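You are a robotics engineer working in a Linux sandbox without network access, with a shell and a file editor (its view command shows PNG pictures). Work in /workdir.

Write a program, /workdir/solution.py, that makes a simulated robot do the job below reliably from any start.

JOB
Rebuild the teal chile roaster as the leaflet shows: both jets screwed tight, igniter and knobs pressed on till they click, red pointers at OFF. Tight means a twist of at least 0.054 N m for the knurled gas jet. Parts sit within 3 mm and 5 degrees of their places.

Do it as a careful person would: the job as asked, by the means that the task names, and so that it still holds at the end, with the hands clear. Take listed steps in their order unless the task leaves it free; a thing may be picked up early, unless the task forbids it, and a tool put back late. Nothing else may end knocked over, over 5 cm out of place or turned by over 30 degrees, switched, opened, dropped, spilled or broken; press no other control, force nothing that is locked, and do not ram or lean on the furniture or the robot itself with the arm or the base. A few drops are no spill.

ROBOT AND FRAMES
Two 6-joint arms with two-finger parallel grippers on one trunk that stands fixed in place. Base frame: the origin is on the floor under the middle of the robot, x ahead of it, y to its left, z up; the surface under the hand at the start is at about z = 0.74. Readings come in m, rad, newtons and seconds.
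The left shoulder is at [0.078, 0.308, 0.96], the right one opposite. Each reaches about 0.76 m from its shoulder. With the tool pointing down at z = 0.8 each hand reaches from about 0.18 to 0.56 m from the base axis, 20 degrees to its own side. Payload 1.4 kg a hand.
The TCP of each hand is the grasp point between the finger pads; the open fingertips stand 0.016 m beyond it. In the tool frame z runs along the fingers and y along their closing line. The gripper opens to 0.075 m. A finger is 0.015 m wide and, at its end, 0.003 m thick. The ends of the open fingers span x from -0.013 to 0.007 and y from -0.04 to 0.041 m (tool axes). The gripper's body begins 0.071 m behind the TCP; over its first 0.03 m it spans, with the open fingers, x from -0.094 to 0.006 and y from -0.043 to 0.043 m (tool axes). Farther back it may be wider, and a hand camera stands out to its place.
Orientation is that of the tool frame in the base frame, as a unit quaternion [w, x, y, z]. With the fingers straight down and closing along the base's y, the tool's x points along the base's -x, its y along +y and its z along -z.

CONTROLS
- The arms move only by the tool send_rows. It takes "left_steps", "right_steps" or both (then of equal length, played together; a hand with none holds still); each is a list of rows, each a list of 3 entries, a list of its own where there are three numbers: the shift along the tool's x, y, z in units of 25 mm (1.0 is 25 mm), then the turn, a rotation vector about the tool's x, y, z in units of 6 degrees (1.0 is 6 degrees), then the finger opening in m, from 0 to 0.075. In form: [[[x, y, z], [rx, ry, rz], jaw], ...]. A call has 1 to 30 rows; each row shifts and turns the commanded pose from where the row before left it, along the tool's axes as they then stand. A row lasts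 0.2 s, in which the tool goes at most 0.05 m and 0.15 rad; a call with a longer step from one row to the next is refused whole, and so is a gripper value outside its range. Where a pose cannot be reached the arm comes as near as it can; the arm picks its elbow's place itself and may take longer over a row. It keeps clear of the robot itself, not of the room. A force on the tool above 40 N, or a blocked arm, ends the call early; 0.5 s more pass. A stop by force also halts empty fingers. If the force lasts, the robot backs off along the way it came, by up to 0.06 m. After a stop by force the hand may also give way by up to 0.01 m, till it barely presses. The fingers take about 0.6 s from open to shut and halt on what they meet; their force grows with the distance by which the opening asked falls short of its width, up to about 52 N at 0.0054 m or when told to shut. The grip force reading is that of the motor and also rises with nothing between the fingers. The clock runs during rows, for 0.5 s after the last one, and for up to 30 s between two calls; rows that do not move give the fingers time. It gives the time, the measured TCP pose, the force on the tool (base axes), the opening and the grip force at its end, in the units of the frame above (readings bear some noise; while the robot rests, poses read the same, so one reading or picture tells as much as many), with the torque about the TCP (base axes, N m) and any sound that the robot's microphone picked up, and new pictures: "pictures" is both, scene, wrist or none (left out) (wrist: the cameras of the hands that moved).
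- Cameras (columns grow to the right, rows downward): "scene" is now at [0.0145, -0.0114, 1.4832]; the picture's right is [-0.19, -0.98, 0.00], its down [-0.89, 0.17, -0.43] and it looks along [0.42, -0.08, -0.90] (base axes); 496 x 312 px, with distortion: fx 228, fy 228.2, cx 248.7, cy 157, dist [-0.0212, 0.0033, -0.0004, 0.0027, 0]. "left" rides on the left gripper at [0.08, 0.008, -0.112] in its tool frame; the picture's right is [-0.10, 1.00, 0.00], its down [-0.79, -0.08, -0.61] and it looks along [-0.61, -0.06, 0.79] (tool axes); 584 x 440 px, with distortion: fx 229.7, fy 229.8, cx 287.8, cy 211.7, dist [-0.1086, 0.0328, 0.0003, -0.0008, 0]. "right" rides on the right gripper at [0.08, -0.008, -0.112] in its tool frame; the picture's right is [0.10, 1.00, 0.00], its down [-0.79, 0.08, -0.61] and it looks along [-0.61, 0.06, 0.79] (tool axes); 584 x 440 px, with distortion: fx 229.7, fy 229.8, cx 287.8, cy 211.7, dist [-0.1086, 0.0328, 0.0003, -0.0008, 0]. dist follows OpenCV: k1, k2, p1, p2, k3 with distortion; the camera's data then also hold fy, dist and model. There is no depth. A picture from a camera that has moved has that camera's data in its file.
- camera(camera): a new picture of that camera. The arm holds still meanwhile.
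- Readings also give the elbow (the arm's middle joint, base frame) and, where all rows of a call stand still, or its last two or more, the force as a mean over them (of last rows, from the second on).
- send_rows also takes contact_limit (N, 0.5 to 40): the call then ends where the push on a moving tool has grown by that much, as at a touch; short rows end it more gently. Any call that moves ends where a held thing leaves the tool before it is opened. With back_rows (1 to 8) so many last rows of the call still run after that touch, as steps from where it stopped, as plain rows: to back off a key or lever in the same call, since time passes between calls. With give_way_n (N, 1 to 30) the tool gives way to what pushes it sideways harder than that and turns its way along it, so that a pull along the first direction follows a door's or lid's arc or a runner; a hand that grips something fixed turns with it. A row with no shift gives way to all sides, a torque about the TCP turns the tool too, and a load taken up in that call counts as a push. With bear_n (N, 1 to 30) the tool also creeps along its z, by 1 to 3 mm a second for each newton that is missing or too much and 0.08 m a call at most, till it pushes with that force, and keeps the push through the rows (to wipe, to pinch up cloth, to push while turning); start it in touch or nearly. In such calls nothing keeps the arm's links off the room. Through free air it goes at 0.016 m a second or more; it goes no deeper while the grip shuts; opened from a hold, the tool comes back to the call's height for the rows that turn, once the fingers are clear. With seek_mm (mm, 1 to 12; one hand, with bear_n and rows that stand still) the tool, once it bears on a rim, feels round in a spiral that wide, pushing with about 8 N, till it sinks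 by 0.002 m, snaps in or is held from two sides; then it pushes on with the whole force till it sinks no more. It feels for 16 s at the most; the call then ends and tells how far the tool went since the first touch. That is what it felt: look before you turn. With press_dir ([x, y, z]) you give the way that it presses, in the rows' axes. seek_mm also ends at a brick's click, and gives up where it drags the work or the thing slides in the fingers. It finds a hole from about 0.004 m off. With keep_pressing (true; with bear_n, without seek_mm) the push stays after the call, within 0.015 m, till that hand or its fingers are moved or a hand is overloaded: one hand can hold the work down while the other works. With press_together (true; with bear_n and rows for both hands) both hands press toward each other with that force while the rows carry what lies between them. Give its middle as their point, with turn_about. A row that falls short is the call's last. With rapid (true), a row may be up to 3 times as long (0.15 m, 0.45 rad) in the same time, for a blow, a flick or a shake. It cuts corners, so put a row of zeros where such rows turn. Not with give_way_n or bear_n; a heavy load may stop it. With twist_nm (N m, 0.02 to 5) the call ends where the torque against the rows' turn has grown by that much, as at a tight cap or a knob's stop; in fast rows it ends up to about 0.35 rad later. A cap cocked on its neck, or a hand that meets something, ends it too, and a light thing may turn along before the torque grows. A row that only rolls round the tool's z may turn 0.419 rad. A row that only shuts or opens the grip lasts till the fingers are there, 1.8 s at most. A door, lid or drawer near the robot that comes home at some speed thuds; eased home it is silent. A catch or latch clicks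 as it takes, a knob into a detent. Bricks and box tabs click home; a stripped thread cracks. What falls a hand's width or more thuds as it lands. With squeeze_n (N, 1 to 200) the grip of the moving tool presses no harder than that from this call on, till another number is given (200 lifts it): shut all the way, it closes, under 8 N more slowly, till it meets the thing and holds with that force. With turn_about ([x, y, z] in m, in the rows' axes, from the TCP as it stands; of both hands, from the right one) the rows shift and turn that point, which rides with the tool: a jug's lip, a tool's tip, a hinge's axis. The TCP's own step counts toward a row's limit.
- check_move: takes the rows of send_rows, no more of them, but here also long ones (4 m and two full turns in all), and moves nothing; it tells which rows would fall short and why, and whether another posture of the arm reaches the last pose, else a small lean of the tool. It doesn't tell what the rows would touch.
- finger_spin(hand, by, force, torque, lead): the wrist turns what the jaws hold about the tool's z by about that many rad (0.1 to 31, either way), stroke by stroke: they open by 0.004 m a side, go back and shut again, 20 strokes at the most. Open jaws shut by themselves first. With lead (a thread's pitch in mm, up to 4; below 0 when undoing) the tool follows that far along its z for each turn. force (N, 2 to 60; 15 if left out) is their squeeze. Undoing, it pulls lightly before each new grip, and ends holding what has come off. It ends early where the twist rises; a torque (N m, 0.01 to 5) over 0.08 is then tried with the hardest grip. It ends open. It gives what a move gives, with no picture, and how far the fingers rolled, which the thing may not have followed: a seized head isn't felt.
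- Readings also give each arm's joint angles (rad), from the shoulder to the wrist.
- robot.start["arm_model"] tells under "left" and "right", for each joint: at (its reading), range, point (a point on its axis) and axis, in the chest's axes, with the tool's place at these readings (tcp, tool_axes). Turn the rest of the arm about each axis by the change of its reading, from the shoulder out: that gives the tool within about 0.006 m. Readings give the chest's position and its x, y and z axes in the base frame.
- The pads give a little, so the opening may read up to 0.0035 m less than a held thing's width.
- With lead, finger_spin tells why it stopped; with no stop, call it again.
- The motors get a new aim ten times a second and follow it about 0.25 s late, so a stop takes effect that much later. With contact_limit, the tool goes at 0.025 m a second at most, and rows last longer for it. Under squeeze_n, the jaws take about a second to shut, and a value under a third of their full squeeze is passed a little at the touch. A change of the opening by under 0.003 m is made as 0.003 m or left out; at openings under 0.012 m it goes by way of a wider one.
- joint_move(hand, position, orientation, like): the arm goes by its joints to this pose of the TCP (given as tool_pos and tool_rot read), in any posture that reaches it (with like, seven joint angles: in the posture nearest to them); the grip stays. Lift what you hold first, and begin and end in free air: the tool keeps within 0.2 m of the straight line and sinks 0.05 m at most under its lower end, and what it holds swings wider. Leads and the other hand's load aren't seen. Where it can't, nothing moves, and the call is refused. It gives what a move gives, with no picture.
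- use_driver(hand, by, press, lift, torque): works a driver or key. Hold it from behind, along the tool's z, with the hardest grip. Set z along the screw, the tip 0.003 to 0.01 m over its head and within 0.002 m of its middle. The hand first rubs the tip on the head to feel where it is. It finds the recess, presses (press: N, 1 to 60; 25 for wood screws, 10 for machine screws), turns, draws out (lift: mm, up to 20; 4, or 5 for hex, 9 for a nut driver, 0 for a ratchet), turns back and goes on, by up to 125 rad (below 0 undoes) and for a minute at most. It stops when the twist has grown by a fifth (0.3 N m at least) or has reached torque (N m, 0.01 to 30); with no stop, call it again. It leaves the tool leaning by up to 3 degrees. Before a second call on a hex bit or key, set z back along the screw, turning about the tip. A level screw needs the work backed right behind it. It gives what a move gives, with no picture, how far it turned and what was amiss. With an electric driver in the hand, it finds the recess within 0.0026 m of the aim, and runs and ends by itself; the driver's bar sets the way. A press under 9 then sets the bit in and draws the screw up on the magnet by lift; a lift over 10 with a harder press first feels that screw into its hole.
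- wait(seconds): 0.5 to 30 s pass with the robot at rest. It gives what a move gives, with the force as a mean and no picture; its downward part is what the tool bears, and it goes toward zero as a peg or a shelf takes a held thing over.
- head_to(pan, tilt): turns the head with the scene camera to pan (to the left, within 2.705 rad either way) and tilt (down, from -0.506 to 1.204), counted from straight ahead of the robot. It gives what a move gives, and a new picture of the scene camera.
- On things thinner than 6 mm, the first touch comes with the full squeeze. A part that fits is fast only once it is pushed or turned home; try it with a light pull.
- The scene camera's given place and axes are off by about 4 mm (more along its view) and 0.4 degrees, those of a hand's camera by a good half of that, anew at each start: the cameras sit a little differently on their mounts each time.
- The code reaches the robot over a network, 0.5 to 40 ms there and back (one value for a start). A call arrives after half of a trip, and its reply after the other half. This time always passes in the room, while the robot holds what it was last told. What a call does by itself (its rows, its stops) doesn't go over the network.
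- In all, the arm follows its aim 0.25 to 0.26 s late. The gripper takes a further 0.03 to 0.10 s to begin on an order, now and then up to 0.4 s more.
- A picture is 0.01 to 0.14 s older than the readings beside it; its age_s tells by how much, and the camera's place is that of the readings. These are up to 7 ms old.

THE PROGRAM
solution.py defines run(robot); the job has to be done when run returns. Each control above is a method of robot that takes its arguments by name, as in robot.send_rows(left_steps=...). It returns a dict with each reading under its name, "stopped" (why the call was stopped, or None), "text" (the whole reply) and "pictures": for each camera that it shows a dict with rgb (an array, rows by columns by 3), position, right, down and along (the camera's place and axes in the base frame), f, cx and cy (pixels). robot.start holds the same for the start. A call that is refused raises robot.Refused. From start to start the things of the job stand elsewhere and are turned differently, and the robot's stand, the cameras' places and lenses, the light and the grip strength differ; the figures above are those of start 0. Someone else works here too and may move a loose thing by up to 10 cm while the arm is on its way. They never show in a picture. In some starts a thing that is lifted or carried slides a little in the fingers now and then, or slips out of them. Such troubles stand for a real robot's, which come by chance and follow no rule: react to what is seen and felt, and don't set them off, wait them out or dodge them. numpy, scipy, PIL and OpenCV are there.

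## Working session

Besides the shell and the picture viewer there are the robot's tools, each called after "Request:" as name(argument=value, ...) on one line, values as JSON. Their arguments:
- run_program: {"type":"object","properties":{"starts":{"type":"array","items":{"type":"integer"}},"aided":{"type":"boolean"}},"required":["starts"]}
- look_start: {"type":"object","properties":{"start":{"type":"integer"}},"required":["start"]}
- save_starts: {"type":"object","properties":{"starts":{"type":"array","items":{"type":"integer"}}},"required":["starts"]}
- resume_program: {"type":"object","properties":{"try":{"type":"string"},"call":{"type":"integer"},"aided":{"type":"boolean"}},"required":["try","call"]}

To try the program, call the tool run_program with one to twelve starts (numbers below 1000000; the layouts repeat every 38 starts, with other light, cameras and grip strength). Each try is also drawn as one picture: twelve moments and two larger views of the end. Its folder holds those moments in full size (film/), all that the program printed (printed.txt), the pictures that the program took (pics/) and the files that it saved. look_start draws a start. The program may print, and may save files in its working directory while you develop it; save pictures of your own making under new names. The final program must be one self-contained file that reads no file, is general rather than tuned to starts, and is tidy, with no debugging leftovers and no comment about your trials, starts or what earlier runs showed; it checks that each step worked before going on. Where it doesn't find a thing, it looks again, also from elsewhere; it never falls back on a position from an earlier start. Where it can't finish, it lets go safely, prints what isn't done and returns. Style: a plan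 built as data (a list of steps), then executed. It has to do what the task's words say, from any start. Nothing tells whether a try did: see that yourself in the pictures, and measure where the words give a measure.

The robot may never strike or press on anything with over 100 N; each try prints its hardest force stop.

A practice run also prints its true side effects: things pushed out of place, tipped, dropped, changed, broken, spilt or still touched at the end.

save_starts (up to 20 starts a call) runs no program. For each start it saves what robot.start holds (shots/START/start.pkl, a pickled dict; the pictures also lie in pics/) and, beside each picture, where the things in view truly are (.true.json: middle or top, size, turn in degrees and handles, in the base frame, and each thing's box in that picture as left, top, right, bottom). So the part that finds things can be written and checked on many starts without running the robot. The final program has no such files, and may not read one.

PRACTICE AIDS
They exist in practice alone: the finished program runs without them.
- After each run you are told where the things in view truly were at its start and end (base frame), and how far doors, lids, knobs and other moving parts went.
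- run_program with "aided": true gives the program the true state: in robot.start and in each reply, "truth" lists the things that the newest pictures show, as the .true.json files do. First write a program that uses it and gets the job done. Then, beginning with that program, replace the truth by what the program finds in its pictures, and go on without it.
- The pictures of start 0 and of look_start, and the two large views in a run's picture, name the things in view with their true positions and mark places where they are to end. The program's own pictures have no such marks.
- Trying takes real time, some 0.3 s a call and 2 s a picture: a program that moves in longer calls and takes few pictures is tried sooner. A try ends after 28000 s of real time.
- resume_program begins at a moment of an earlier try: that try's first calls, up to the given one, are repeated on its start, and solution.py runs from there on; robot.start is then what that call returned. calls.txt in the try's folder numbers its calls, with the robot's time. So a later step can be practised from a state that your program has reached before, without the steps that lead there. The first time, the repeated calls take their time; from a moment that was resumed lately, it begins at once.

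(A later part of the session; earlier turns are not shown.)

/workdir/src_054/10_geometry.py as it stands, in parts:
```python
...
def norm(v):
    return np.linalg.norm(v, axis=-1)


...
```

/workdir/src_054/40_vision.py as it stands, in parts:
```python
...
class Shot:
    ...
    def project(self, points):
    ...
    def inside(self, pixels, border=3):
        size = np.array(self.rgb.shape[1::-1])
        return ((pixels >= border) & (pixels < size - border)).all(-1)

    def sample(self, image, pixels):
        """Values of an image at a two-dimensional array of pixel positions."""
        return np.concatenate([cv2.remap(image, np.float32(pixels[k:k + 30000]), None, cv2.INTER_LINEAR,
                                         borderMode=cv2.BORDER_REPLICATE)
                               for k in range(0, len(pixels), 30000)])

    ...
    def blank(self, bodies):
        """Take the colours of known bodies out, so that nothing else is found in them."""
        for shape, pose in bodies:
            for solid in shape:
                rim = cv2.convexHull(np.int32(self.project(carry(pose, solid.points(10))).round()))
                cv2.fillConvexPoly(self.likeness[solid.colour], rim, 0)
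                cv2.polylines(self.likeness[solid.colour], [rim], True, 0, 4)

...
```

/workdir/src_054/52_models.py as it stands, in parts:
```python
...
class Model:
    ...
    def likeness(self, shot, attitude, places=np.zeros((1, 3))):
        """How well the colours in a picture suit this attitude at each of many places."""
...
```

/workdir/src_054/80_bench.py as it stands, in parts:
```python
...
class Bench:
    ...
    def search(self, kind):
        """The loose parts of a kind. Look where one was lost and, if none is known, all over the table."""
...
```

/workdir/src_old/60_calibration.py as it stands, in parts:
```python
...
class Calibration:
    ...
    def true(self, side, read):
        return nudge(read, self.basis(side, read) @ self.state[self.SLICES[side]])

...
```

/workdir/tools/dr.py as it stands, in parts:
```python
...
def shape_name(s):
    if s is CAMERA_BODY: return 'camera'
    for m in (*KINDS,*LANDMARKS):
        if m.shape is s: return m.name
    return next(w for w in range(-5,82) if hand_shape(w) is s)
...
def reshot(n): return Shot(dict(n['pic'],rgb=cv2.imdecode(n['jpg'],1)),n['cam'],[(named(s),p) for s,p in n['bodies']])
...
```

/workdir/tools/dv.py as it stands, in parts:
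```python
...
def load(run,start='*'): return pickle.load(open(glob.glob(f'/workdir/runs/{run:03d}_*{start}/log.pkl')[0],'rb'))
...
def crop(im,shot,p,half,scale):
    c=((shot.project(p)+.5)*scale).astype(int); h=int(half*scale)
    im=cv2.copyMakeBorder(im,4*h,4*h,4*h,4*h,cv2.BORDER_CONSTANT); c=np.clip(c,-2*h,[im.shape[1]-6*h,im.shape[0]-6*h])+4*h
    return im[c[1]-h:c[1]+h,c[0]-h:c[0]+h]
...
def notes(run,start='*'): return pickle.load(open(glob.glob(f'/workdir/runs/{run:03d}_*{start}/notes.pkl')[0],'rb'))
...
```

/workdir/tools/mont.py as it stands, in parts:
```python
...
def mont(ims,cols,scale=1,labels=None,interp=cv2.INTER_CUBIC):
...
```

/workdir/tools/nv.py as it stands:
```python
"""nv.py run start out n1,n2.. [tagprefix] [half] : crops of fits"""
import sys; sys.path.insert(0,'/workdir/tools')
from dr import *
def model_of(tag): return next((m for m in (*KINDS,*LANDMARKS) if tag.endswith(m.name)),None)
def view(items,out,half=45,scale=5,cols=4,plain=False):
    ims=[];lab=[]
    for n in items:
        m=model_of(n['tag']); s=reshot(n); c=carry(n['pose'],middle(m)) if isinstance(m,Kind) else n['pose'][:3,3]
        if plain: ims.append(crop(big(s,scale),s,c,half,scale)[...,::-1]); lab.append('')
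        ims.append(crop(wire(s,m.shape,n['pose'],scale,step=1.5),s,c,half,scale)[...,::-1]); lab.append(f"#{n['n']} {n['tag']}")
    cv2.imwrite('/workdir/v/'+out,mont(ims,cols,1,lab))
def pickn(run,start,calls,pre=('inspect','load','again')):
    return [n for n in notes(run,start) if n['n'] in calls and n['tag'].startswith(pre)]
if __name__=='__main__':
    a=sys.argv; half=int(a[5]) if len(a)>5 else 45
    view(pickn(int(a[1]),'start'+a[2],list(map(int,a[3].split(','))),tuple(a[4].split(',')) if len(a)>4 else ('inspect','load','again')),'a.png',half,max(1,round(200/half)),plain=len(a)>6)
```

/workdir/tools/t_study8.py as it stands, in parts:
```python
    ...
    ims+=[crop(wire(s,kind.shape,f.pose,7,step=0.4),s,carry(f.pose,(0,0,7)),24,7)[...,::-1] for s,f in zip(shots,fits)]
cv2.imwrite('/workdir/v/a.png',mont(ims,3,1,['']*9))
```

```bash
cd /workdir; cat tools/dr.py; echo -----; cat tools/drops.py; echo ----; cat tools/t_sw.py; echo ----; cat tools/t_ign.py; echo ----; cat tools/fake.py; ls runs | tail -20; ls runs/054* | head -20
```

```text
"""logging harness around core.run for practice runs"""
import sys; sys.path.insert(0,'/workdir/tools')
from dv import *
import dv, core, traceback
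LOG=[None]; BENCH=[None]; T0=time.time()
def say(*a):
    print(f'#{REC[0].n} t{REC[0].t:.0f}',*a,file=LOG[0],flush=True)
DEADLINE=[1e9]; CAP=[None]
class Overtime(Exception): pass
class Rec2(Rec):
    def __getattr__(s,name):
        if name.startswith('_'): raise AttributeError(name)
        if name=='Refused': return s._r.Refused
        def f(**k):
            if s.t>DEADLINE[0]: DEADLINE[0]=1e9; raise Overtime()
            try: r=getattr(s._r,name)(**k)
            except s._r.Refused as e: s.n+=1; say('REFUSED',name,str(e)[:300]); raise
            s.n+=1; s.log.append((name,{a:b for a,b in k.items() if 'steps' not in a},{a:b for a,b in r.items() if a not in('pictures','text')})); s.t=r.get('time_s',s.t)
            if r.get('truth') is not None and r.get('pictures'): s.truth=r['truth']
            extra=' | '.join(l for l in r['text'].split('\n') if l.strip() and not l.startswith(('left_','right_','chest','time_s','head pan','left joints','right joints','stops so far')))
            if extra and name not in('camera','head_to') or r.get('stopped'): say('   **',name,extra[:300])
            return r
        return f
NAMES={getattr(core,v).name:k for k,v in KINDNAMES.items()}
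def middle(kind): return np.r_[(36,0) if kind is SCREEN else ((kind.surface.min(0)+kind.surface.max(0))/2)[:2],HEIGHT[kind.name]/2]
def versus(kind,pose):
    c=carry(pose,middle(kind)); ts=[t for t in REC[0].truth if t['name']==NAMES[kind.name]]
    if not ts: return ''
    t=min(ts,key=lambda t:norm(1000*np.array(t['centre'])-c)); p=1000*np.array(t['centre'])
    out='| err %s'%(c-p)
    R=[x for x in REC[0].truth if x['name']=='chile roaster']
    if R:
        R=true_roaster(R); l=carry(inv(R),p)
        if abs(l[0]+32)<150 and abs(l[1])<130: out+=' rel %s true %s'%(carry(inv(BENCH[0].roaster),c)-l,l-(0,0,middle(kind)[2]))
    out+=' tilt %.0f'%t['tilt']
    if kind.symmetry!=ROUND: out+=' dyaw %.1f'%wrap(yaw_of(pose)-yaw_of(part_pose(t)),180)
    return out
def show(x):
    return fmt(x) if isinstance(x,np.ndarray) and x.shape==(4,4) else fmtw(x) if isinstance(x,np.ndarray) and x.shape==(6,) else '%.2f'%x if isinstance(x,float) else x
PICS={}
def keep(tag,shot,pose):
    rec=REC[0]
    if id(shot.rgb) not in PICS: PICS[id(shot.rgb)]=(shot.rgb,cv2.imencode('.jpg',shot.rgb,[cv2.IMWRITE_JPEG_QUALITY,97,cv2.IMWRITE_JPEG_SAMPLING_FACTOR,cv2.IMWRITE_JPEG_SAMPLING_FACTOR_444])[1])
    rec.notes.append(dict(tag=tag,n=rec.n,jpg=PICS[id(shot.rgb)][1],pic=dict(f=shot.focal[0],fy=shot.focal[1],cx=shot.centre[0],cy=shot.centre[1],dist=shot.dist),cam=shot.pose.copy(),
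        bodies=[(shape_name(s),p) for s,p in shot.bodies],pose=pose,truth=rec.truth,roaster=BENCH[0].roaster,width=[a.width for a in BENCH[0].arms]))
    for k in list(PICS)[:-3]: del PICS[k]
def shape_name(s):
    if s is CAMERA_BODY: return 'camera'
    for m in (*KINDS,*LANDMARKS):
        if m.shape is s: return m.name
    return next(w for w in range(-5,82) if hand_shape(w) is s)
def named(n): return CAMERA_BODY if n=='camera' else hand_shape(n) if isinstance(n,int) else next(m for m in (*KINDS,*LANDMARKS) if m.name==n).shape
def reshot(n): return Shot(dict(n['pic'],rgb=cv2.imdecode(n['jpg'],1)),n['cam'],[(named(s),p) for s,p in n['bodies']])
def _note(tag,*a):
    if len(a)>=3 and isinstance(a[2],Fit):
        shot,model,fit=a[:3]
        if fit.pose is None: return say(tag,'none')
        if tag.startswith('sight') and (fit.count<60 or (model is not ROASTER and fit.score<0.42)): return
        if tag.startswith('stock') and fit.score<0.3: return
        extra=versus(model,fit.pose) if isinstance(model,Kind) else ''
        R=[x for x in REC[0].truth if x['name']=='chile roaster']
        if model is ROASTER and R: extra='| err '+fmtw(twist(BENCH[0].roaster,true_roaster(R)))
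        say(tag,*([] if tag.startswith('sight') else [fmt(fit.pose)]),'s%.2f n%d'%(fit.score,fit.count),*map(show,a[3:]),extra); keep(tag,shot,fit.pose)
    elif tag=='study':
        shots,kind,merit,pose=a; say('study',kind.name,fmt(pose),'%.2f'%merit,versus(kind,pose))
        for sh in shots: keep('study '+kind.name,sh,pose)
    elif tag in('poised','lowered'):
        b,arm,station,x=a; say(tag,fmtw(twist(inv(b.roaster)@arm.pose@arm.held,station)),show(x),'w%.1f'%arm.width,'bend %.2f'%arm.q[2])
    else: say(tag,*map(show,a))
core.note=_note
_Bench=core.Bench
def go(robot,body=None,state=None):
    LOG[0]=open('log.txt','w')
    class B(_Bench):
        def __new__(cls,r):
            if state:
                b=pickle.load(open(glob.glob('/workdir/runs/'+state)[0],'rb')); b.robot._r=robot; REC[0]=b.robot
            else: b=_Bench(r)
            BENCH[0]=b; return b
    REC[0]=Rec2(robot); core.Bench=B
    persist=core.persist
    def logged(bench,work,*a):
        say('=====',work.__name__,*[s.name for s in a],'real %.0f cpu %.0f'%(time.time()-T0,time.process_time())); DEADLINE[0]=REC[0].t+CAP[0] if CAP[0] else 1e9; return persist(bench,work,*a)
    core.persist=logged
    try:
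        if body: body(B(REC[0]))
        else: core.run(REC[0])
    except Exception: traceback.print_exc(); traceback.print_exc(file=LOG[0])
    finally:
        say('end real %.0f cpu %.0f'%(time.time()-T0,time.process_time())); pickle.dump(REC[0].notes,open('notes.pkl','wb')); pickle.dump(REC[0].log[1:],open('log.pkl','wb'))
HEIGHT={'gas jet':16,'igniter':32,'burner body':43,'large flame ring':14,'large flame cover':12,'small flame ring':14,'small flame cover':14,'pan support':77,'gas knob':28,'roasting screen':36}
def truly(step):
    k=step.kind; m=middle(k).copy(); m[2]=HEIGHT[k.name]/2; R=[x for x in REC[0].truth if x['name']=='chile roaster']
    ts=[t for t in REC[0].truth if t['name']==NAMES[k.name]]
    if not R or not ts: return None
    offs=[(carry(inv(true_roaster(R)),1000*np.array(t['centre']))-carry(step.seat,m),t['tilt']) for t in ts]
    return min(offs,key=lambda o:norm(o[0]))
_confirm=core.confirm
OVERRULE=[False]
def confirm2(bench,arm,step,part):
    try: _confirm(bench,arm,step,part); ok=True
    except Trouble as e: ok=False; err=e
    t=truly(step)
    if t is not None:
        good=norm(t[0][:2])<3.3 and abs(t[0][2])<2.5 and t[1]<5
        say('verdict',ok,good,t[0],t[1])
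        if good and not ok and OVERRULE[0]:
            if part in bench.loose: bench.loose.remove(part)
            bench.fitted.append(step); return
    if not ok: raise err
core.confirm=confirm2
def steps(ks):
    def body(b):
        for work in (get_bearings,bring_roaster,Bench.survey_parts): core.persist(b,work)
        for k in ks:
            try:
                core.persist(b,seat_part,PLAN[k])
                if PLAN[k].fasten: core.persist(b,PLAN[k].fasten,PLAN[k])
            except (Trouble,Overtime) as e:
                say('TROUBLE GIVEN UP',repr(e))
                if isinstance(e,Overtime): core.recover(b,e)
                try: core.persist(b,stand_back)
                except (Trouble,Overtime) as e: say('TROUBLE STUCK',repr(e)); return
                if 2<k<8 or k<2:
                    pass
        core.persist(b,stand_back)
    return body
# injected drops
DROP=[None]; import random
def inject(chance,seed):
    rng=random.Random(seed); pick=core.pick; done=set(); plain=Rec2.__getattr__
    def pick2(bench,route):
        key=len(bench.fitted); close=core.close_on
        def close2(*a):
            r=close(*a)
            if key not in done and rng.random()<chance.get(route.kind,0.6): DROP[0]=[route.arm,rng.randint(4,25)]
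            done.add(key); return r
        core.close_on=close2
        try: pick(bench,route)
        finally: core.close_on=close
    core.pick=pick2
    def send_rows(s,**k):
        call=plain(s,'send_rows'); d=DROP[0]
        if d and not d[0].load: DROP[0]=d=None
        if not d or d[0].side+'_steps' not in k: return call(**k)
        arm=d[0]; key=arm.side+'_steps'; rows=k[key]
        if len(rows)<=d[1]: d[1]-=len(rows); return call(**k)
        DROP[0]=None; n=min(d[1],26); still=[[0,0,0],[0,0,0]]; jaw=min(0.075,(arm.width+14)/1000)
        r=call(**{key:rows[:n]+[[*row[:2],jaw] for row in (rows[n:n+2]+[still,still,still])[:3]]})
        say('INJECTED',arm.load.kind.name,fmt(arm.pose),'->',np.array(r[arm.side+'_tool_pos'])*1000)
        r=call(**{key:[[*still,0.0]]})
        with suppress(s.Refused): r=plain(s,'joint_move')(hand=arm.side,position=r[arm.side+'_tool_pos'],orientation=r[arm.side+'_tool_rot'],like=r[arm.side+'_joint angles'])
        return dict(r,stopped='the held thing left the tool (injected)')
    Rec2.send_rows=send_rows
_stock=core.Bench.take_stock
def stock2(self,arm,shot):
    if any(self.traces.values()):
        keep('search',shot,np.eye(4)); REC[0].notes[-1]['missing']=[k.name for k in KINDS if self.missing(k)]
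        for k in KINDS:
            if self.missing(k):
                known=[carry(p,middle(k)) for s,p in self.bodies() if s is k.shape]
                for t in REC[0].truth:
                    if t['name']==NAMES[k.name] and all(norm(1000*np.array(t['centre'])-c)>15 for c in known): say('missing',k.name,'truly',1000*np.array(t['centre']),t['yaw'],t['tilt'])
    return _stock(self,arm,shot)
core.Bench.take_stock=stock2
-----
import sys,glob,re,pickle
import numpy as np
NAMES={'jet':'knurled gas jet','igniter':'spark igniter','burner':'burner body','large flame ring':'large flame ring','large flame cover':'large flame cover','small flame ring':'small flame ring','small flame cover':'small flame cover','support':'pan support','knob':'gas knob','screen':'roasting screen'}
for run in map(int,sys.argv[1:]):
  for d in sorted(glob.glob(f'/workdir/runs/{run:03d}_start*')):
    try: T=open(d+'/log.txt').read().split('\n'); L=pickle.load(open(d+'/log.pkl','rb'))
    except Exception: continue
    cur=''; out=[]; npick=0
    for l in T:
        if '=====' in l: cur=l.split('=====')[1].split('real')[0]
        if ' gripped ' in l: npick+=1; g=int(l.split()[0][1:])
        if 'left the tool' in l and '**' in l:
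            n=int(l.split()[0][1:]); name=next((v for k,v in NAMES.items() if k in cur and (k!='jet' or 'burner' not in cur) and (k!='support' or 'screen' not in cur)),None)
            side='left' if 'left hand' in l else 'right'
            try: p=np.array(L[n-1][2][side+'_tool_pos'])*1000
            except Exception: continue
            before=[t for (_,_,r) in L[:n-1] for t in (r.get('truth') or []) if t['name']==name]
            res=None
            for (_,_,r) in L[n:n+40]:
                ts=[t for t in r.get('truth') or [] if t['name']==name and all(np.linalg.norm(np.subtract(t['centre'],b['centre']))>0.002 for b in before[-40:])]
                if ts: res=ts[0]; break
            out.append(f"#{n}(+{n-g}) {name} at {p.round().astype(int).tolist()} -> "+(f"{(np.array(res['centre'])*1000).round().astype(int).tolist()} t{res['tilt']}" if res else '?'))
    print(d.split('/')[-1],npick,'picks',*out,sep='\n    ' if out else ' ')
----
import sys; sys.path.insert(0,'/workdir/tools')
from nv import *
import core
class A: pass
class L: kind=SUPPORT
got=[]
core.note=lambda tag,*a: got.append(a)
items=[]
for r in eval(sys.argv[1]):
  for f in sorted(glob.glob(f'/workdir/runs/{r:03d}_start*/notes.pkl')):
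    txt=open(f.replace('notes.pkl','log.txt')).read()
    for n in pickle.load(open(f,'rb')):
        if n['tag']!='load pan support': continue
        import re
        m=re.search(r'#%d t\d+ load pan support .*? s(\d\.\d+) n(\d+) (\(.*?\))'%n['n'],txt)
        sc=float(m[1])
        if sc>=0.65: continue
        s=reshot(n); hands=[p for nm,p in n['bodies'] if isinstance(nm,int)]
        if len(hands)<2: continue
        a=A(); a.pose=hands[1]; a.load=L
        sup=[p for nm,p in n['bodies'] if nm=='pan support']; before=min(sup,key=lambda p:norm((p-a.pose)[:3,3]))
        a.held=inv(a.pose)@before; t=time.time()
        try: core.fit_load(a,s,SUPPORT,(3, 0.1, 3), (0.1, 3, 0.1), (6, 4, 3, 2, 2))
        except Trouble as e: pass
        fit=got[-1][2]
        print(f.split('/')[-2],n['n'],'old',sc,m[2],'new %.2f n%d'%(fit.score,fit.count),fmtw(twist(fit.pose,before)),'%.1fs'%(time.time()-t),flush=True)
        items.append(dict(n,pose=fit.pose))
view(items[:24],'a.png',75,2,cols=6)
----
from fake import *
def ready(s):
    b=fake_bench(s)
    for st in PLAN[:2]: plan(b,st)
    step=PLAN[2]
    for n in range(4):
        r=min((Route(b,p,step) for p in b.loose if p.kind is step.kind),key=lambda r:r.cost)
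        if r.cost>HOPELESS: return None
        a=r.arm; a.hold=r.grip; a.held=inv(r.grasp); a.load=r.part; b.loose.remove(r.part)
        d=Route(b,r.part,step)
        if d.final: break
        a.load=None; b.loose.append(r.part); r.part.pose=d.station
    hand=raised(d.station,20)@inv(a.held); a.q=a.angles(hand); a.command=a.q; a.width=10.6
    o=b.other(a); o.q=o.angles(hand_pose((250,450*o.sign,960),40*o.sign,10)); o.width=75
    return b,a,o
if __name__=='__main__':
  for s in map(int,sys.argv[1:]):
    x=ready(s)
    if not x: print(s,'none'); continue
    b,a,o=x; load=a.pose@a.held
    print(s,a.side,fmt(a.pose),'lean %.0f'%lean(a.pose),'tool z',a.pose[:3,2].round(2),'roaster',fmt(b.roaster),'pads at',(inv(a.held)@PADS)[:3,3].round(1))
    for d in [(-0.9,0.2*a.sign,-0.8),(-0.7,0.5*a.sign,-0.7),(0,0.9*a.sign,-0.7),(0.5,0.7*a.sign,-0.7),(0.8,0.4*a.sign,-0.7)]:
        V=b.viewpoints(o,load[:3,3],170,np.array(d))
        for P in V[:2]:
            eye=(P@o.mount)[:3,3]; v=load[:3,3]-eye
            pts=carry(load,IGNITER.surface); rays=pts-eye
            dep,col=cast(b.busy_hand(a)+[(hand_shape(75),P)],eye,rays/norm(rays)[:,None])
            gap=norm(skeleton(o.side,P)[:,None]-skeleton(a.side,a.pose)).min()
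            print('    ',d,'dist %.0f'%norm(v),(v/norm(v)).round(2),'vis %.2f'%(dep>norm(rays)-1).mean(),'gap %.0f'%gap,'strain %.0f'%o.strain(P))
----
import sys; sys.path.insert(0,'/workdir/tools')
from dv import *
core.note=lambda *a:None
START=pickle.load(open('/workdir/shots/0/start.pkl','rb'))
def fake_bench(s,drag=True,L=None,flip=0):
    b=Bench(Fake(START)); L=L or layout(s); c=b.calibration; rng=np.random.default_rng(s)
    R=true_roaster(L)
    if drag: R[0,3]=352 if abs(yaw_of(R))<90 else 327
    c.put(ROASTER,R,1,1)
    sup=sorted([part_pose(t) for t in L if t['name']=='pan support'],key=lambda T:T[1,3])
    S=sup[0]@at(0,109,-6); S=at(*S[:2,3],740,wrap(yaw_of(S),180)); c.put(STAND,S,1,1); c.put(BOARD,at(S[0,3]+112,S[1,3]+590,740),1,1)
    for t in L:
        if t['name'] in KINDNAMES:
            T=part_pose(t); k=kind_of(t)
            if k is IGNITER and t['tilt']>45: T=at(*(1000*np.array(t['centre'][:2])),740,t['yaw']+180*flip)@at(3,0,0)@k.rests[1]
            if k is KNOB: T=T@at(0,0,0,rng.choice([0,180]))
            if k is not SUPPORT: b.loose.append(Part(k,T))
    b.loose+=[Part(SUPPORT,h) for h in b.homes(SUPPORT)]
    for k in(JET,IGNITER):
        for h in b.homes(k):
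            if b.missing(k) and all(norm((p.pose-h)[:3,3])>10 for p in b.loose): b.loose.append(Part(k,h))
    return b
def lean(T): return np.degrees(np.arccos(-T[2,2]))*(1 if T[2,0]<=0 else -1)
def plan(b,step):
    txt=''
    for n in range(5):
        r=min((Route(b,p,step) for p in b.loose if p.kind is step.kind),key=lambda r:r.cost)
        if r.cost>HOPELESS: txt+=' FAIL%.0f'%r.cost; break
        a=r.arm; W=r.part.pose@r.grasp; a.hold=r.grip; a.held=inv(r.grasp); a.load=r.part; b.loose.remove(r.part)
        d=Route(b,r.part,step); a.load=None; b.loose.append(r.part); V=d.station@r.grasp
        txt+=('%.0f'%r.cost if n==0 else '+')+a.side[0].upper()+'%s%.0f/%.1f>%.0f'%('abc'[step.kind.grips.index(r.grip)],lean(W),a.angles(W)[2],lean(V))
        r.part.pose=d.station
        if d.final: break
    b.loose.remove(r.part); b.fitted.append(step); return txt
if __name__=='__main__':
    for s in map(int,sys.argv[1:]):
        b=fake_bench(s); t0=time.time()
        print(s,' '.join(plan(b,step) for step in PLAN),'t%.0f'%(time.time()-t0),flush=True)
053_start24
053_start27
053_start32
053_start33
053_start37
053_start5
053_start8
053_start9
054_start13
054_start15
054_start17
054_start2
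054_start20
054_start25
054_start26
054_start28
054_start31
054_start4
054_start6
054_start7
runs/054_start13:
calls.txt
film
film.png
log.pkl
log.txt
notes.pkl
pics
printed.txt
solution.py

runs/054_start15:
calls.txt
film
film.png
log.pkl
log.txt
notes.pkl
pics
printed.txt
```

```bash
cd /workdir/tools; python drops.py $(seq 40 53) 2>/dev/null | grep -B1 '^    #' | grep -v '^--' | cut -c1-110 | tail -80; grep -h "missing pan support" ../runs/054_start*/log.txt | awk '{$1="";$2="";print}' | sort | uniq -c | sort -rn | head -20
```

```text
    picks
    #558(+2) burner body at [535, 102, 922] -> [555, 106, 761] t0
    #683(+2) small flame cover at [571, 304, 893] -> [574, 319, 753] t0
    #1243(+9) roasting screen at [340, -74, 878] -> [414, -191, 771] t11
    #1274(+3) roasting screen at [370, -67, 930] -> [298, -192, 758] t0
    picks
    #444(+2) large flame ring at [719, 380, 871] -> [708, 425, 753] t0
    #887(+14) roasting screen at [329, -95, 897] -> [498, -245, 799] t19
    picks
    #826(+2) pan support at [494, -315, 912] -> [533, -456, 744] t90
    picks
    #172(+-685) None at [371, -179, 849] -> ?
    picks
    #258(+-599) None at [352, -225, 792] -> ?
    #308(+-549) None at [346, -216, 889] -> ?
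    picks
    #89(+-768) None at [326, -455, 890] -> ?
    picks
    #82(+-775) None at [322, -271, 881] -> ?
    picks
    #54(+3) None at [412, -82, 827] -> ?
    #84(+2) None at [434, -82, 828] -> ?
    picks
    #702(+2) small flame cover at [388, 228, 890] -> [397, 116, 747] t180
    #1232(+28) roasting screen at [335, -178, 1005] -> [301, -62, 894] t4
    picks
    #64(+15) None at [447, -86, 824] -> ?
    #97(+1) None at [487, -82, 829] -> ?
    picks
    #231(+2) knurled gas jet at [349, 29, 870] -> ?
    picks
    #433(+1) burner body at [738, 179, 850] -> [732, 175, 793] t0
    picks
    #446(+2) burner body at [283, 352, 946] -> [272, 291, 761] t0
    picks
    #874(+2) pan support at [421, -266, 932] -> [476, -282, 766] t90
    picks
    #590(+1) burner body at [730, 268, 847] -> [726, 265, 767] t0
    #1084(+2) roasting screen at [390, -79, 958] -> [373, 43, 890] t3
    picks
    #266(+149) pan support at [328, 82, 868] -> [410, -78, 839] t0
    picks
    #405(+2) pan support at [275, 60, 892] -> [288, 55, 814] t58
     92   missing pan support truly [192. 138. 767.] 104.0 90
     87   missing pan support truly [287. 30. 835.] 112.0 65
     87   missing pan support truly [257. 47. 814.] 133.0 106
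     52   missing pan support truly [ 455. -129. 764.] -90.0 76
     40   missing pan support truly [449. -41. 804.] -98.0 90
     40   missing pan support truly [406. -71. 821.] -60.0 90
     33   missing pan support truly [351. -36. 804.] -139.0 90
     20   missing pan support truly [ 375. -106. 804.] -53.0 90
     19   missing pan support truly [447. -37. 804.] -110.0 90
     16   missing pan support truly [ 473. -409. 784.] -176.0 0
     15   missing pan support truly [ 470. -369. 784.] -176.0 0
     11   missing pan support truly [389. -83. 817.] -70.0 74
      8   missing pan support truly [408. -74. 821.] -54.0 90
      5   missing pan support truly [275. 35. 830.] 125.0 70
      4   missing pan support truly [246. 38. 812.] 135.0 104
      4   missing pan support truly [ 465. -289. 784.] -176.0 0
      2   missing pan support truly [191. 138. 768.] 103.0 90
      1   missing pan support truly [390. -47. 846.] -50.0 19
      1   missing pan support truly [347. -24. 828.] -142.0 76
      1   missing pan support truly [296. 31. 834.] 109.0 37
```

```bash
cd /workdir/tools; grep -h -A12 "INJECTED gas knob" ../runs/0[45]*_start*/log.txt | grep -E "INJECTED|missing gas knob|stock gas knob" | cut -c1-170 | head -50; echo; grep -l "INJECTED" ../runs/*/log.txt | cut -d/ -f3 | cut -d_ -f1 | uniq -c; grep -h "missing .* truly" ../runs/*/log.txt | awk '{$1="";$2="";print}' | grep -v "support" | sed -E 's/truly \[.*\] [-0-9.]+ / tilt /' | sort | uniq -c
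```

```text
#565 t1089 INJECTED gas knob (440.7 255.5 791.8 | yaw 91.3 tilt 30.1) -> [451.1 179.7 892.8]
#573 t1097 missing gas knob truly [445. 226. 760.] -136.0 0
#573 t1097 stock gas knob (443.4 228.0 746.0 | yaw -43.2 tilt 0.0) s0.77 n77 1.74 | err [-1.6  2.1  0. ] tilt 0 dyaw 2.8
#573 t1097 stock gas knob (443.5 228.1 746.0 | yaw -44.6 tilt 0.0) s0.78 n76 0.78 | err [-1.6  2.2  0. ] tilt 0 dyaw 1.4
#826 t1489 INJECTED gas knob (411.8 201.1 806.0 | yaw -131.8 tilt 9.9) -> [412.6 194.9 884.6]
#834 t1496 missing gas knob truly [413. 197. 760.] 139.0 0
#834 t1496 stock gas knob (409.8 201.1 747.5 | yaw -130.2 tilt 1.2) s0.93 n75 1.91 | err [-2.9  4.3  1.5] tilt 0 dyaw 0.8
#834 t1496 stock gas knob (409.8 201.1 747.8 | yaw -130.2 tilt 1.2) s0.93 n74 0.93 | err [-2.9  4.4  1.8] tilt 0 dyaw 0.8
#1168 t2199 INJECTED gas knob (521.1 206.0 790.5 | yaw 95.4 tilt 4.8) -> [359.6  60.7 918.4]
#1176 t2207 missing gas knob truly [361.  95. 814.] -34.0 0
#1176 t2207 stock gas knob (359.9 100.7 799.5 | yaw 58.7 tilt 0.1) s0.97 n71 2.02 | err [-1.2  5.6 -0.5] rel [ 0.7  2.1 -0.5] true [ -8.6 106.4   0. ] tilt 0 dyaw 2.7
#1176 t2207 stock gas knob (359.8 100.7 799.5 | yaw 58.1 tilt 0.1) s0.94 n72 0.92 | err [-1.2  5.6 -0.5] rel [ 0.7  2.1 -0.5] true [ -8.6 106.4   0. ] tilt 0 dyaw 2.1
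#1176 t2207 stock gas knob (359.8 100.7 799.5 | yaw 58.2 tilt 0.1) s0.94 n72 0.92 | err [-1.2  5.6 -0.5] rel [ 0.7  2.1 -0.5] true [ -8.6 106.4   0. ] tilt 0 dyaw 2.2
#1032 t1838 INJECTED gas knob (439.8 329.9 788.1 | yaw 169.6 tilt 12.8) -> [322.7 144.  932.4]
#1040 t1846 missing gas knob truly [344. 160. 814.] -4.0 0
#1040 t1846 stock gas knob (344.4 162.0 802.3 | yaw 84.2 tilt 1.1) s0.93 n80 1.94 | err [0.5 2.1 2.3] rel [-0.5  1.4  2.3] true [ 5.8 95.1  0. ] tilt 0 dyaw -1.8
#1040 t1846 stock gas knob (345.5 162.8 799.5 | yaw 84.5 tilt 0.1) s0.86 n79 0.79 | err [ 1.5  2.7 -0.5] rel [ 0.7  1.9 -0.5] true [ 5.8 95.1  0. ] tilt 0 dyaw -1.5
#1040 t1846 stock gas knob (345.5 162.8 799.5 | yaw 84.3 tilt 0.1) s0.85 n79 0.78 | err [ 1.5  2.7 -0.5] rel [ 0.6  1.9 -0.5] true [ 5.8 95.1  0. ] tilt 0 dyaw -1.7
#1040 t1846 stock gas knob (345.5 162.8 799.5 | yaw 84.2 tilt 0.1) s0.85 n79 0.78 | err [ 1.5  2.7 -0.5] rel [ 0.6  1.9 -0.5] true [ 5.8 95.1  0. ] tilt 0 dyaw -1.8

     12 053
     12 054
      4   missing burner body  tilt 0
      1   missing burner body  tilt 7
     34   missing gas jet  tilt 0
      1   missing gas jet  tilt 142
      1   missing gas jet  tilt 46
      1   missing gas jet  tilt 88
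      3   missing gas jet  tilt 90
     11   missing gas knob  tilt 0
      4   missing igniter  tilt 0
     12   missing igniter  tilt 90
     11   missing large flame cover  tilt 0
      2   missing large flame cover  tilt 15
     31   missing large flame ring  tilt 0
      1   missing large flame ring  tilt 5
     55   missing roasting screen  tilt 0
      9   missing roasting screen  tilt 172
      1   missing roasting screen  tilt 19
      1   missing roasting screen  tilt 21
     16   missing roasting screen  tilt 22
      3   missing roasting screen  tilt 23
      4   missing roasting screen  tilt 24
      9   missing roasting screen  tilt 25
     11   missing roasting screen  tilt 5
      4   missing roasting screen  tilt 7
     19   missing small flame cover  tilt 0
     32   missing small flame cover  tilt 23
     54   missing small flame ring  tilt 0
     11   missing small flame ring  tilt 136
     44   missing small flame ring  tilt 90
```

```bash
cd /workdir/tools; cat > t_q.py <<'E'
import glob,re,numpy as np
S=[]
for r in (46,47,48,49,50,51,52,53,54):
  for f in sorted(glob.glob(f'/workdir/runs/{r:03d}_start*/log.txt')):
    for l in open(f):
        m=re.search(r'#(\d+) t\d+ load pan support .*? s(\d\.\d+) n(\d+) (\(.*?\)).*?(rel \[.*?\])?( true.*)?$',l)
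        if m:
            e=re.search(r'err \[(.*?)\]',l); z=float(e[1].split()[2]) if e else np.nan
            S.append((float(m[2]),int(m[3]),z,f.split('/')[-2],m[1]))
A=np.array([s[:3] for s in S]); print(len(A)); print(np.histogram(A[:,0],np.arange(0,1.01,.1))[0])
for s in S:
    if s[0]<0.75 and s[3][:3]>='049': print(s,end='; ')
E
python t_q.py
```

```text
298
[ 1  4 10  5 10 12 32 42 95 87]
(0.62, 29, 2.1, '049_start11', '845'); (0.72, 25, 1.1, '049_start12', '773'); (0.55, 32, 7.9, '049_start27', '655'); (0.56, 45, 0.8, '049_start27', '713'); (0.69, 48, 0.4, '049_start27', '724'); (0.6, 16, 3.0, '049_start27', '760'); (0.59, 68, 5.4, '049_start30', '619'); (0.6, 44, 5.8, '049_start30', '679'); (0.74, 66, -1.3, '049_start30', '828'); (0.59, 70, 2.6, '049_start32', '760'); (0.61, 31, 5.9, '049_start32', '803'); (0.68, 32, 2.3, '049_start32', '842'); (0.67, 46, 3.2, '049_start32', '902'); (0.63, 35, 0.9, '049_start33', '738'); (0.49, 34, 7.5, '049_start35', '938'); (0.47, 28, 8.4, '049_start35', '970'); (0.58, 28, 1.9, '049_start35', '1044'); (0.69, 33, -0.3, '052_start19', '741'); (0.7, 29, 1.0, '052_start22', '680'); (0.72, 47, 0.4, '052_start23', '667'); (0.72, 28, 1.3, '052_start23', '775'); (0.36, 35, -9.0, '052_start24', '914'); (0.72, 29, 1.7, '052_start24', '1080'); (0.69, 34, 2.5, '052_start27', '895'); (0.74, 34, 1.1, '052_start32', '852'); (0.68, 29, 3.2, '052_start32', '896'); (0.69, 33, 4.2, '052_start35', '619'); (0.41, 26, 5.7, '052_start35', '673'); (0.72, 22, 6.7, '052_start35', '701'); (0.73, 31, 1.2, '052_start35', '772'); (0.62, 54, 8.2, '052_start8', '946'); (0.28, 39, 31.5, '053_start37', '132'); (0.27, 47, 11.1, '053_start37', '189'); (0.57, 68, 9.1, '053_start8', '173'); (0.24, 62, 22.3, '053_start8', '248'); (0.23, 53, 25.0, '053_start8',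 '307'); (0.22, 67, 26.5, '053_start8', '373'); (0.3, 48, 39.1, '053_start8', '428'); (0.26, 49, 36.7, '053_start8', '485'); (0.54, 84, 36.5, '053_start8', '555'); (0.48, 55, 37.4, '053_start8', '565'); (0.19, 37, 33.8, '053_start8', '623'); (0.37, 39, 38.2, '053_start9', '154'); (0.4, 39, 35.9, '053_start9', '211'); (0.27, 41, 24.6, '053_start9', '221'); (0.21, 29, 12.3, '053_start9', '278'); (0.38, 78, 6.6, '053_start9', '312'); (0.34, 23, -6.5, '053_start9', '477'); (0.74, 33, 0.8, '053_start9', '523'); (0.15, 29, 18.7, '054_start13', '922'); (0.07, 26, 8.7, '054_start13', '967'); (0.2, 11, -0.7, '054_start13', '1029'); (0.55, 22, 2.1, '054_start17', '795'); (0.47, 27, 32.8, '054_start17', '846'); (0.46, 37, 33.4, '054_start17', '854'); (0.62, 40, -16.4, '054_start17', '869'); (0.48, 67, -15.9, '054_start17', '877'); (0.67, 35, -24.1, '054_start2', '715'); (0.33, 33, 8.3, '054_start2', '755'); (0.63, 31, 1.3, '054_start2', '770'); (0.64, 32, -0.2, '054_start2', '785'); (0.71, 32, -0.0, '054_start2', '800'); (0.47, 58, -1.4, '054_start20', '986'); (0.66, 42, 0.1, '054_start20', '1063'); (0.74, 33, 9.2, '054_start26', '747'); (0.71, 53, -0.3, '054_start26', '823'); (0.72, 65, -1.1, '054_start26', '853'); (0.13, 28, 20.7, '054_start28', '670'); (0.14, 33, 2.9, '054_start28', '713'); (0.64, 69, 7.4, '054_start28', '828'); (0.63, 48, 5.2, '054_start28', '908'); (0.65, 28, 0.5, '054_start31', '659'); (0.61, 28, 1.9, '054_start4', '624'); (0.59, 36, 10.6, '054_start4', '756'); (0.63, 36, 16.2, '054_start4', '830'); (0.49, 36, 16.3, '054_start4', '902'); (0.72, 53, 11.0, '054_start4', '912'); (0.7, 53, 9.1, '054_start4', '987'); (0.72, 49, -0.0, '054_start7', '1002'); 
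```

```bash
cd /workdir/tools; cat > t_q.py <<'E'
from nv import *
import re
cases=[]
for f in sorted(glob.glob('/workdir/runs/05[34]_start*/notes.pkl')):
    txt=open(f.replace('notes.pkl','log.txt')).read(); N=None; seen={}
    for m in re.finditer(r'#(\d+) t\d+ missing (pan support|small flame ring|small flame cover) truly \[(.*?)\] (\S+) (\d+)',txt):
        p=np.array(m[3].split(),float); tilt=int(m[5])
        if tilt==0: continue
        N=N or pickle.load(open(f,'rb'))
        key=(m[2],*(p/8).round())
        n=next((n for n in N if n['tag']=='search' and n['n']==int(m[1])),None)
        if n is None: continue
        s=reshot(n); 
        if norm(p-s.eye)<400 and s.inside(s.project(p),30) and s.sample(s.unhidden,s.project(p)[None,None])[0,0]>0.9:
            L=seen.setdefault(key,dict(run=f.split('/')[-2],kind=m[2],p=p,tilt=tilt,notes=[]))['notes']
            if all(norm((o['cam']-n['cam'])[:3,3])>40 for o in L): L.append(n)
    cases+=seen.values()
pickle.dump(cases,open('aslant.pkl','wb'))
ims=[];lab=[]
for c in cases:
    print(c['run'],c['kind'],c['p'],c['tilt'],[(n['n'],int(norm(n['cam'][:3,3]-c['p']))) for n in c['notes']])
    n=c['notes'][0]; s=reshot(n); col=BLACK if 'ring' not in c['kind'] else BRASS
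    ims.append(crop(big(s,2),s,c['p'],65,2)[...,::-1]); lab.append(c['run']+' t%d'%c['tilt'])
    s.blank([b for b in s.bodies if not isinstance(shape_name(b[0]),int)]); s.rgb=np.uint8(np.dstack([s.likeness[col]*s.unhidden]*3)*255)
    ims.append(crop(big(s,2),s,c['p'],65,2)[...,::-1]); lab.append('')
cv2.imwrite('/workdir/v/a.png',mont(ims[:36],6,1,lab[:36]))
E
python t_q.py
```

```text
053_start1 small flame ring [489.  56. 757.] 136 [(297, 373), (300, 325), (325, 268)]
053_start1 small flame cover [315.  82. 810.] 23 [(396, 257), (399, 301), (402, 259), (405, 262), (412, 392), (491, 316), (494, 305), (497, 251), (500, 333)]
053_start24 pan support [ 478. -381.  761.] 69 [(124, 284)]
053_start24 pan support [ 464. -296.  776.] 58 [(233, 269)]
053_start24 pan support [ 447. -281.  771.] 78 [(285, 272), (290, 261)]
053_start24 pan support [ 497. -303.  766.] 90 [(285, 298), (290, 280)]
053_start24 pan support [ 453. -273.  766.] 90 [(376, 307), (379, 290), (382, 323)]
053_start24 pan support [ 414. -324.  766.] 90 [(376, 304), (382, 306)]
053_start33 small flame ring [365.  75. 818.] 90 [(233, 280), (236, 245), (242, 305), (245, 304), (259, 339), (289, 280), (302, 399)]
053_start8 pan support [288.  55. 814.] 58 [(412, 274)]
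053_start9 pan support [ 474. -365.  761.] 69 [(91, 284)]
053_start9 pan support [352. -37. 838.] 102 [(505, 238)]
053_start9 pan support [ 464. -363.  761.] 70 [(665, 270)]
053_start9 pan support [336. -18. 837.] 81 [(684, 355), (688, 356)]
054_start13 pan support [ 477. -412.  761.] 69 [(904, 282)]
054_start13 pan support [390. -47. 846.] 19 [(999, 229)]
054_start13 pan support [406. -71. 821.] 90 [(1058, 259), (1108, 275), (1120, 348), (1171, 332), (1185, 320), (1367, 370), (1371, 383), (1378, 342), (1386, 393)]
054_start13 pan support [449. -41. 804.] 90 [(1058, 285), (1108, 308), (1171, 360), (1185, 372), (1367, 397), (1371, 383), (1378, 375)]
054_start13 pan support [389. -83. 817.] 74 [(1439, 383), (1443, 396), (1467, 354)]
054_start17 pan support [ 455. -129.  764.] 76 [(779, 262), (938, 266), (941, 298), (949, 396), (1013, 265)]
054_start2 pan support [250.  96. 842.] 110 [(664, 236)]
054_start2 pan support [191. 138. 768.] 90 [(697, 304), (894, 262), (897, 383), (944, 382), (947, 346), (1080, 398), (1535, 382)]
054_start2 pan support [272.  51. 817.] 112 [(697, 273)]
054_start2 pan support [296.  31. 834.] 37 [(737, 266)]
054_start2 pan support [287.  30. 835.] 65 [(888, 265), (891, 254), (894, 285), (897, 277), (904, 341), (944, 281), (947, 265)]
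054_start2 pan support [257.  47. 814.] 106 [(888, 272), (891, 262), (894, 278), (897, 307), (904, 356), (944, 304), (947, 278)]
054_start2 pan support [275.  35. 830.] 70 [(1465, 344), (1531, 333), (1535, 322)]
054_start2 pan support [246.  38. 812.] 104 [(1465, 368), (1531, 346), (1535, 329)]
054_start20 pan support [347. -24. 828.] 76 [(965, 264)]
054_start20 pan support [351. -36. 804.] 90 [(1159, 313), (1163, 338), (1170, 340), (1174, 382), (1185, 342), (1192, 386), (1220, 364), (1223, 366), (1226, 292), (1232, 393), (1275, 343)]
054_start28 pan support [ 471. -406.  761.] 70 [(654, 279)]
054_start28 pan support [ 379. -101.  812.] 105 [(803, 271)]
054_start28 pan support [ 375. -106.  804.] 90 [(1106, 387), (1176, 339), (1190, 356)]
054_start6 pan support [ 515. -367.  757.] 113 [(1002, 299)]
```

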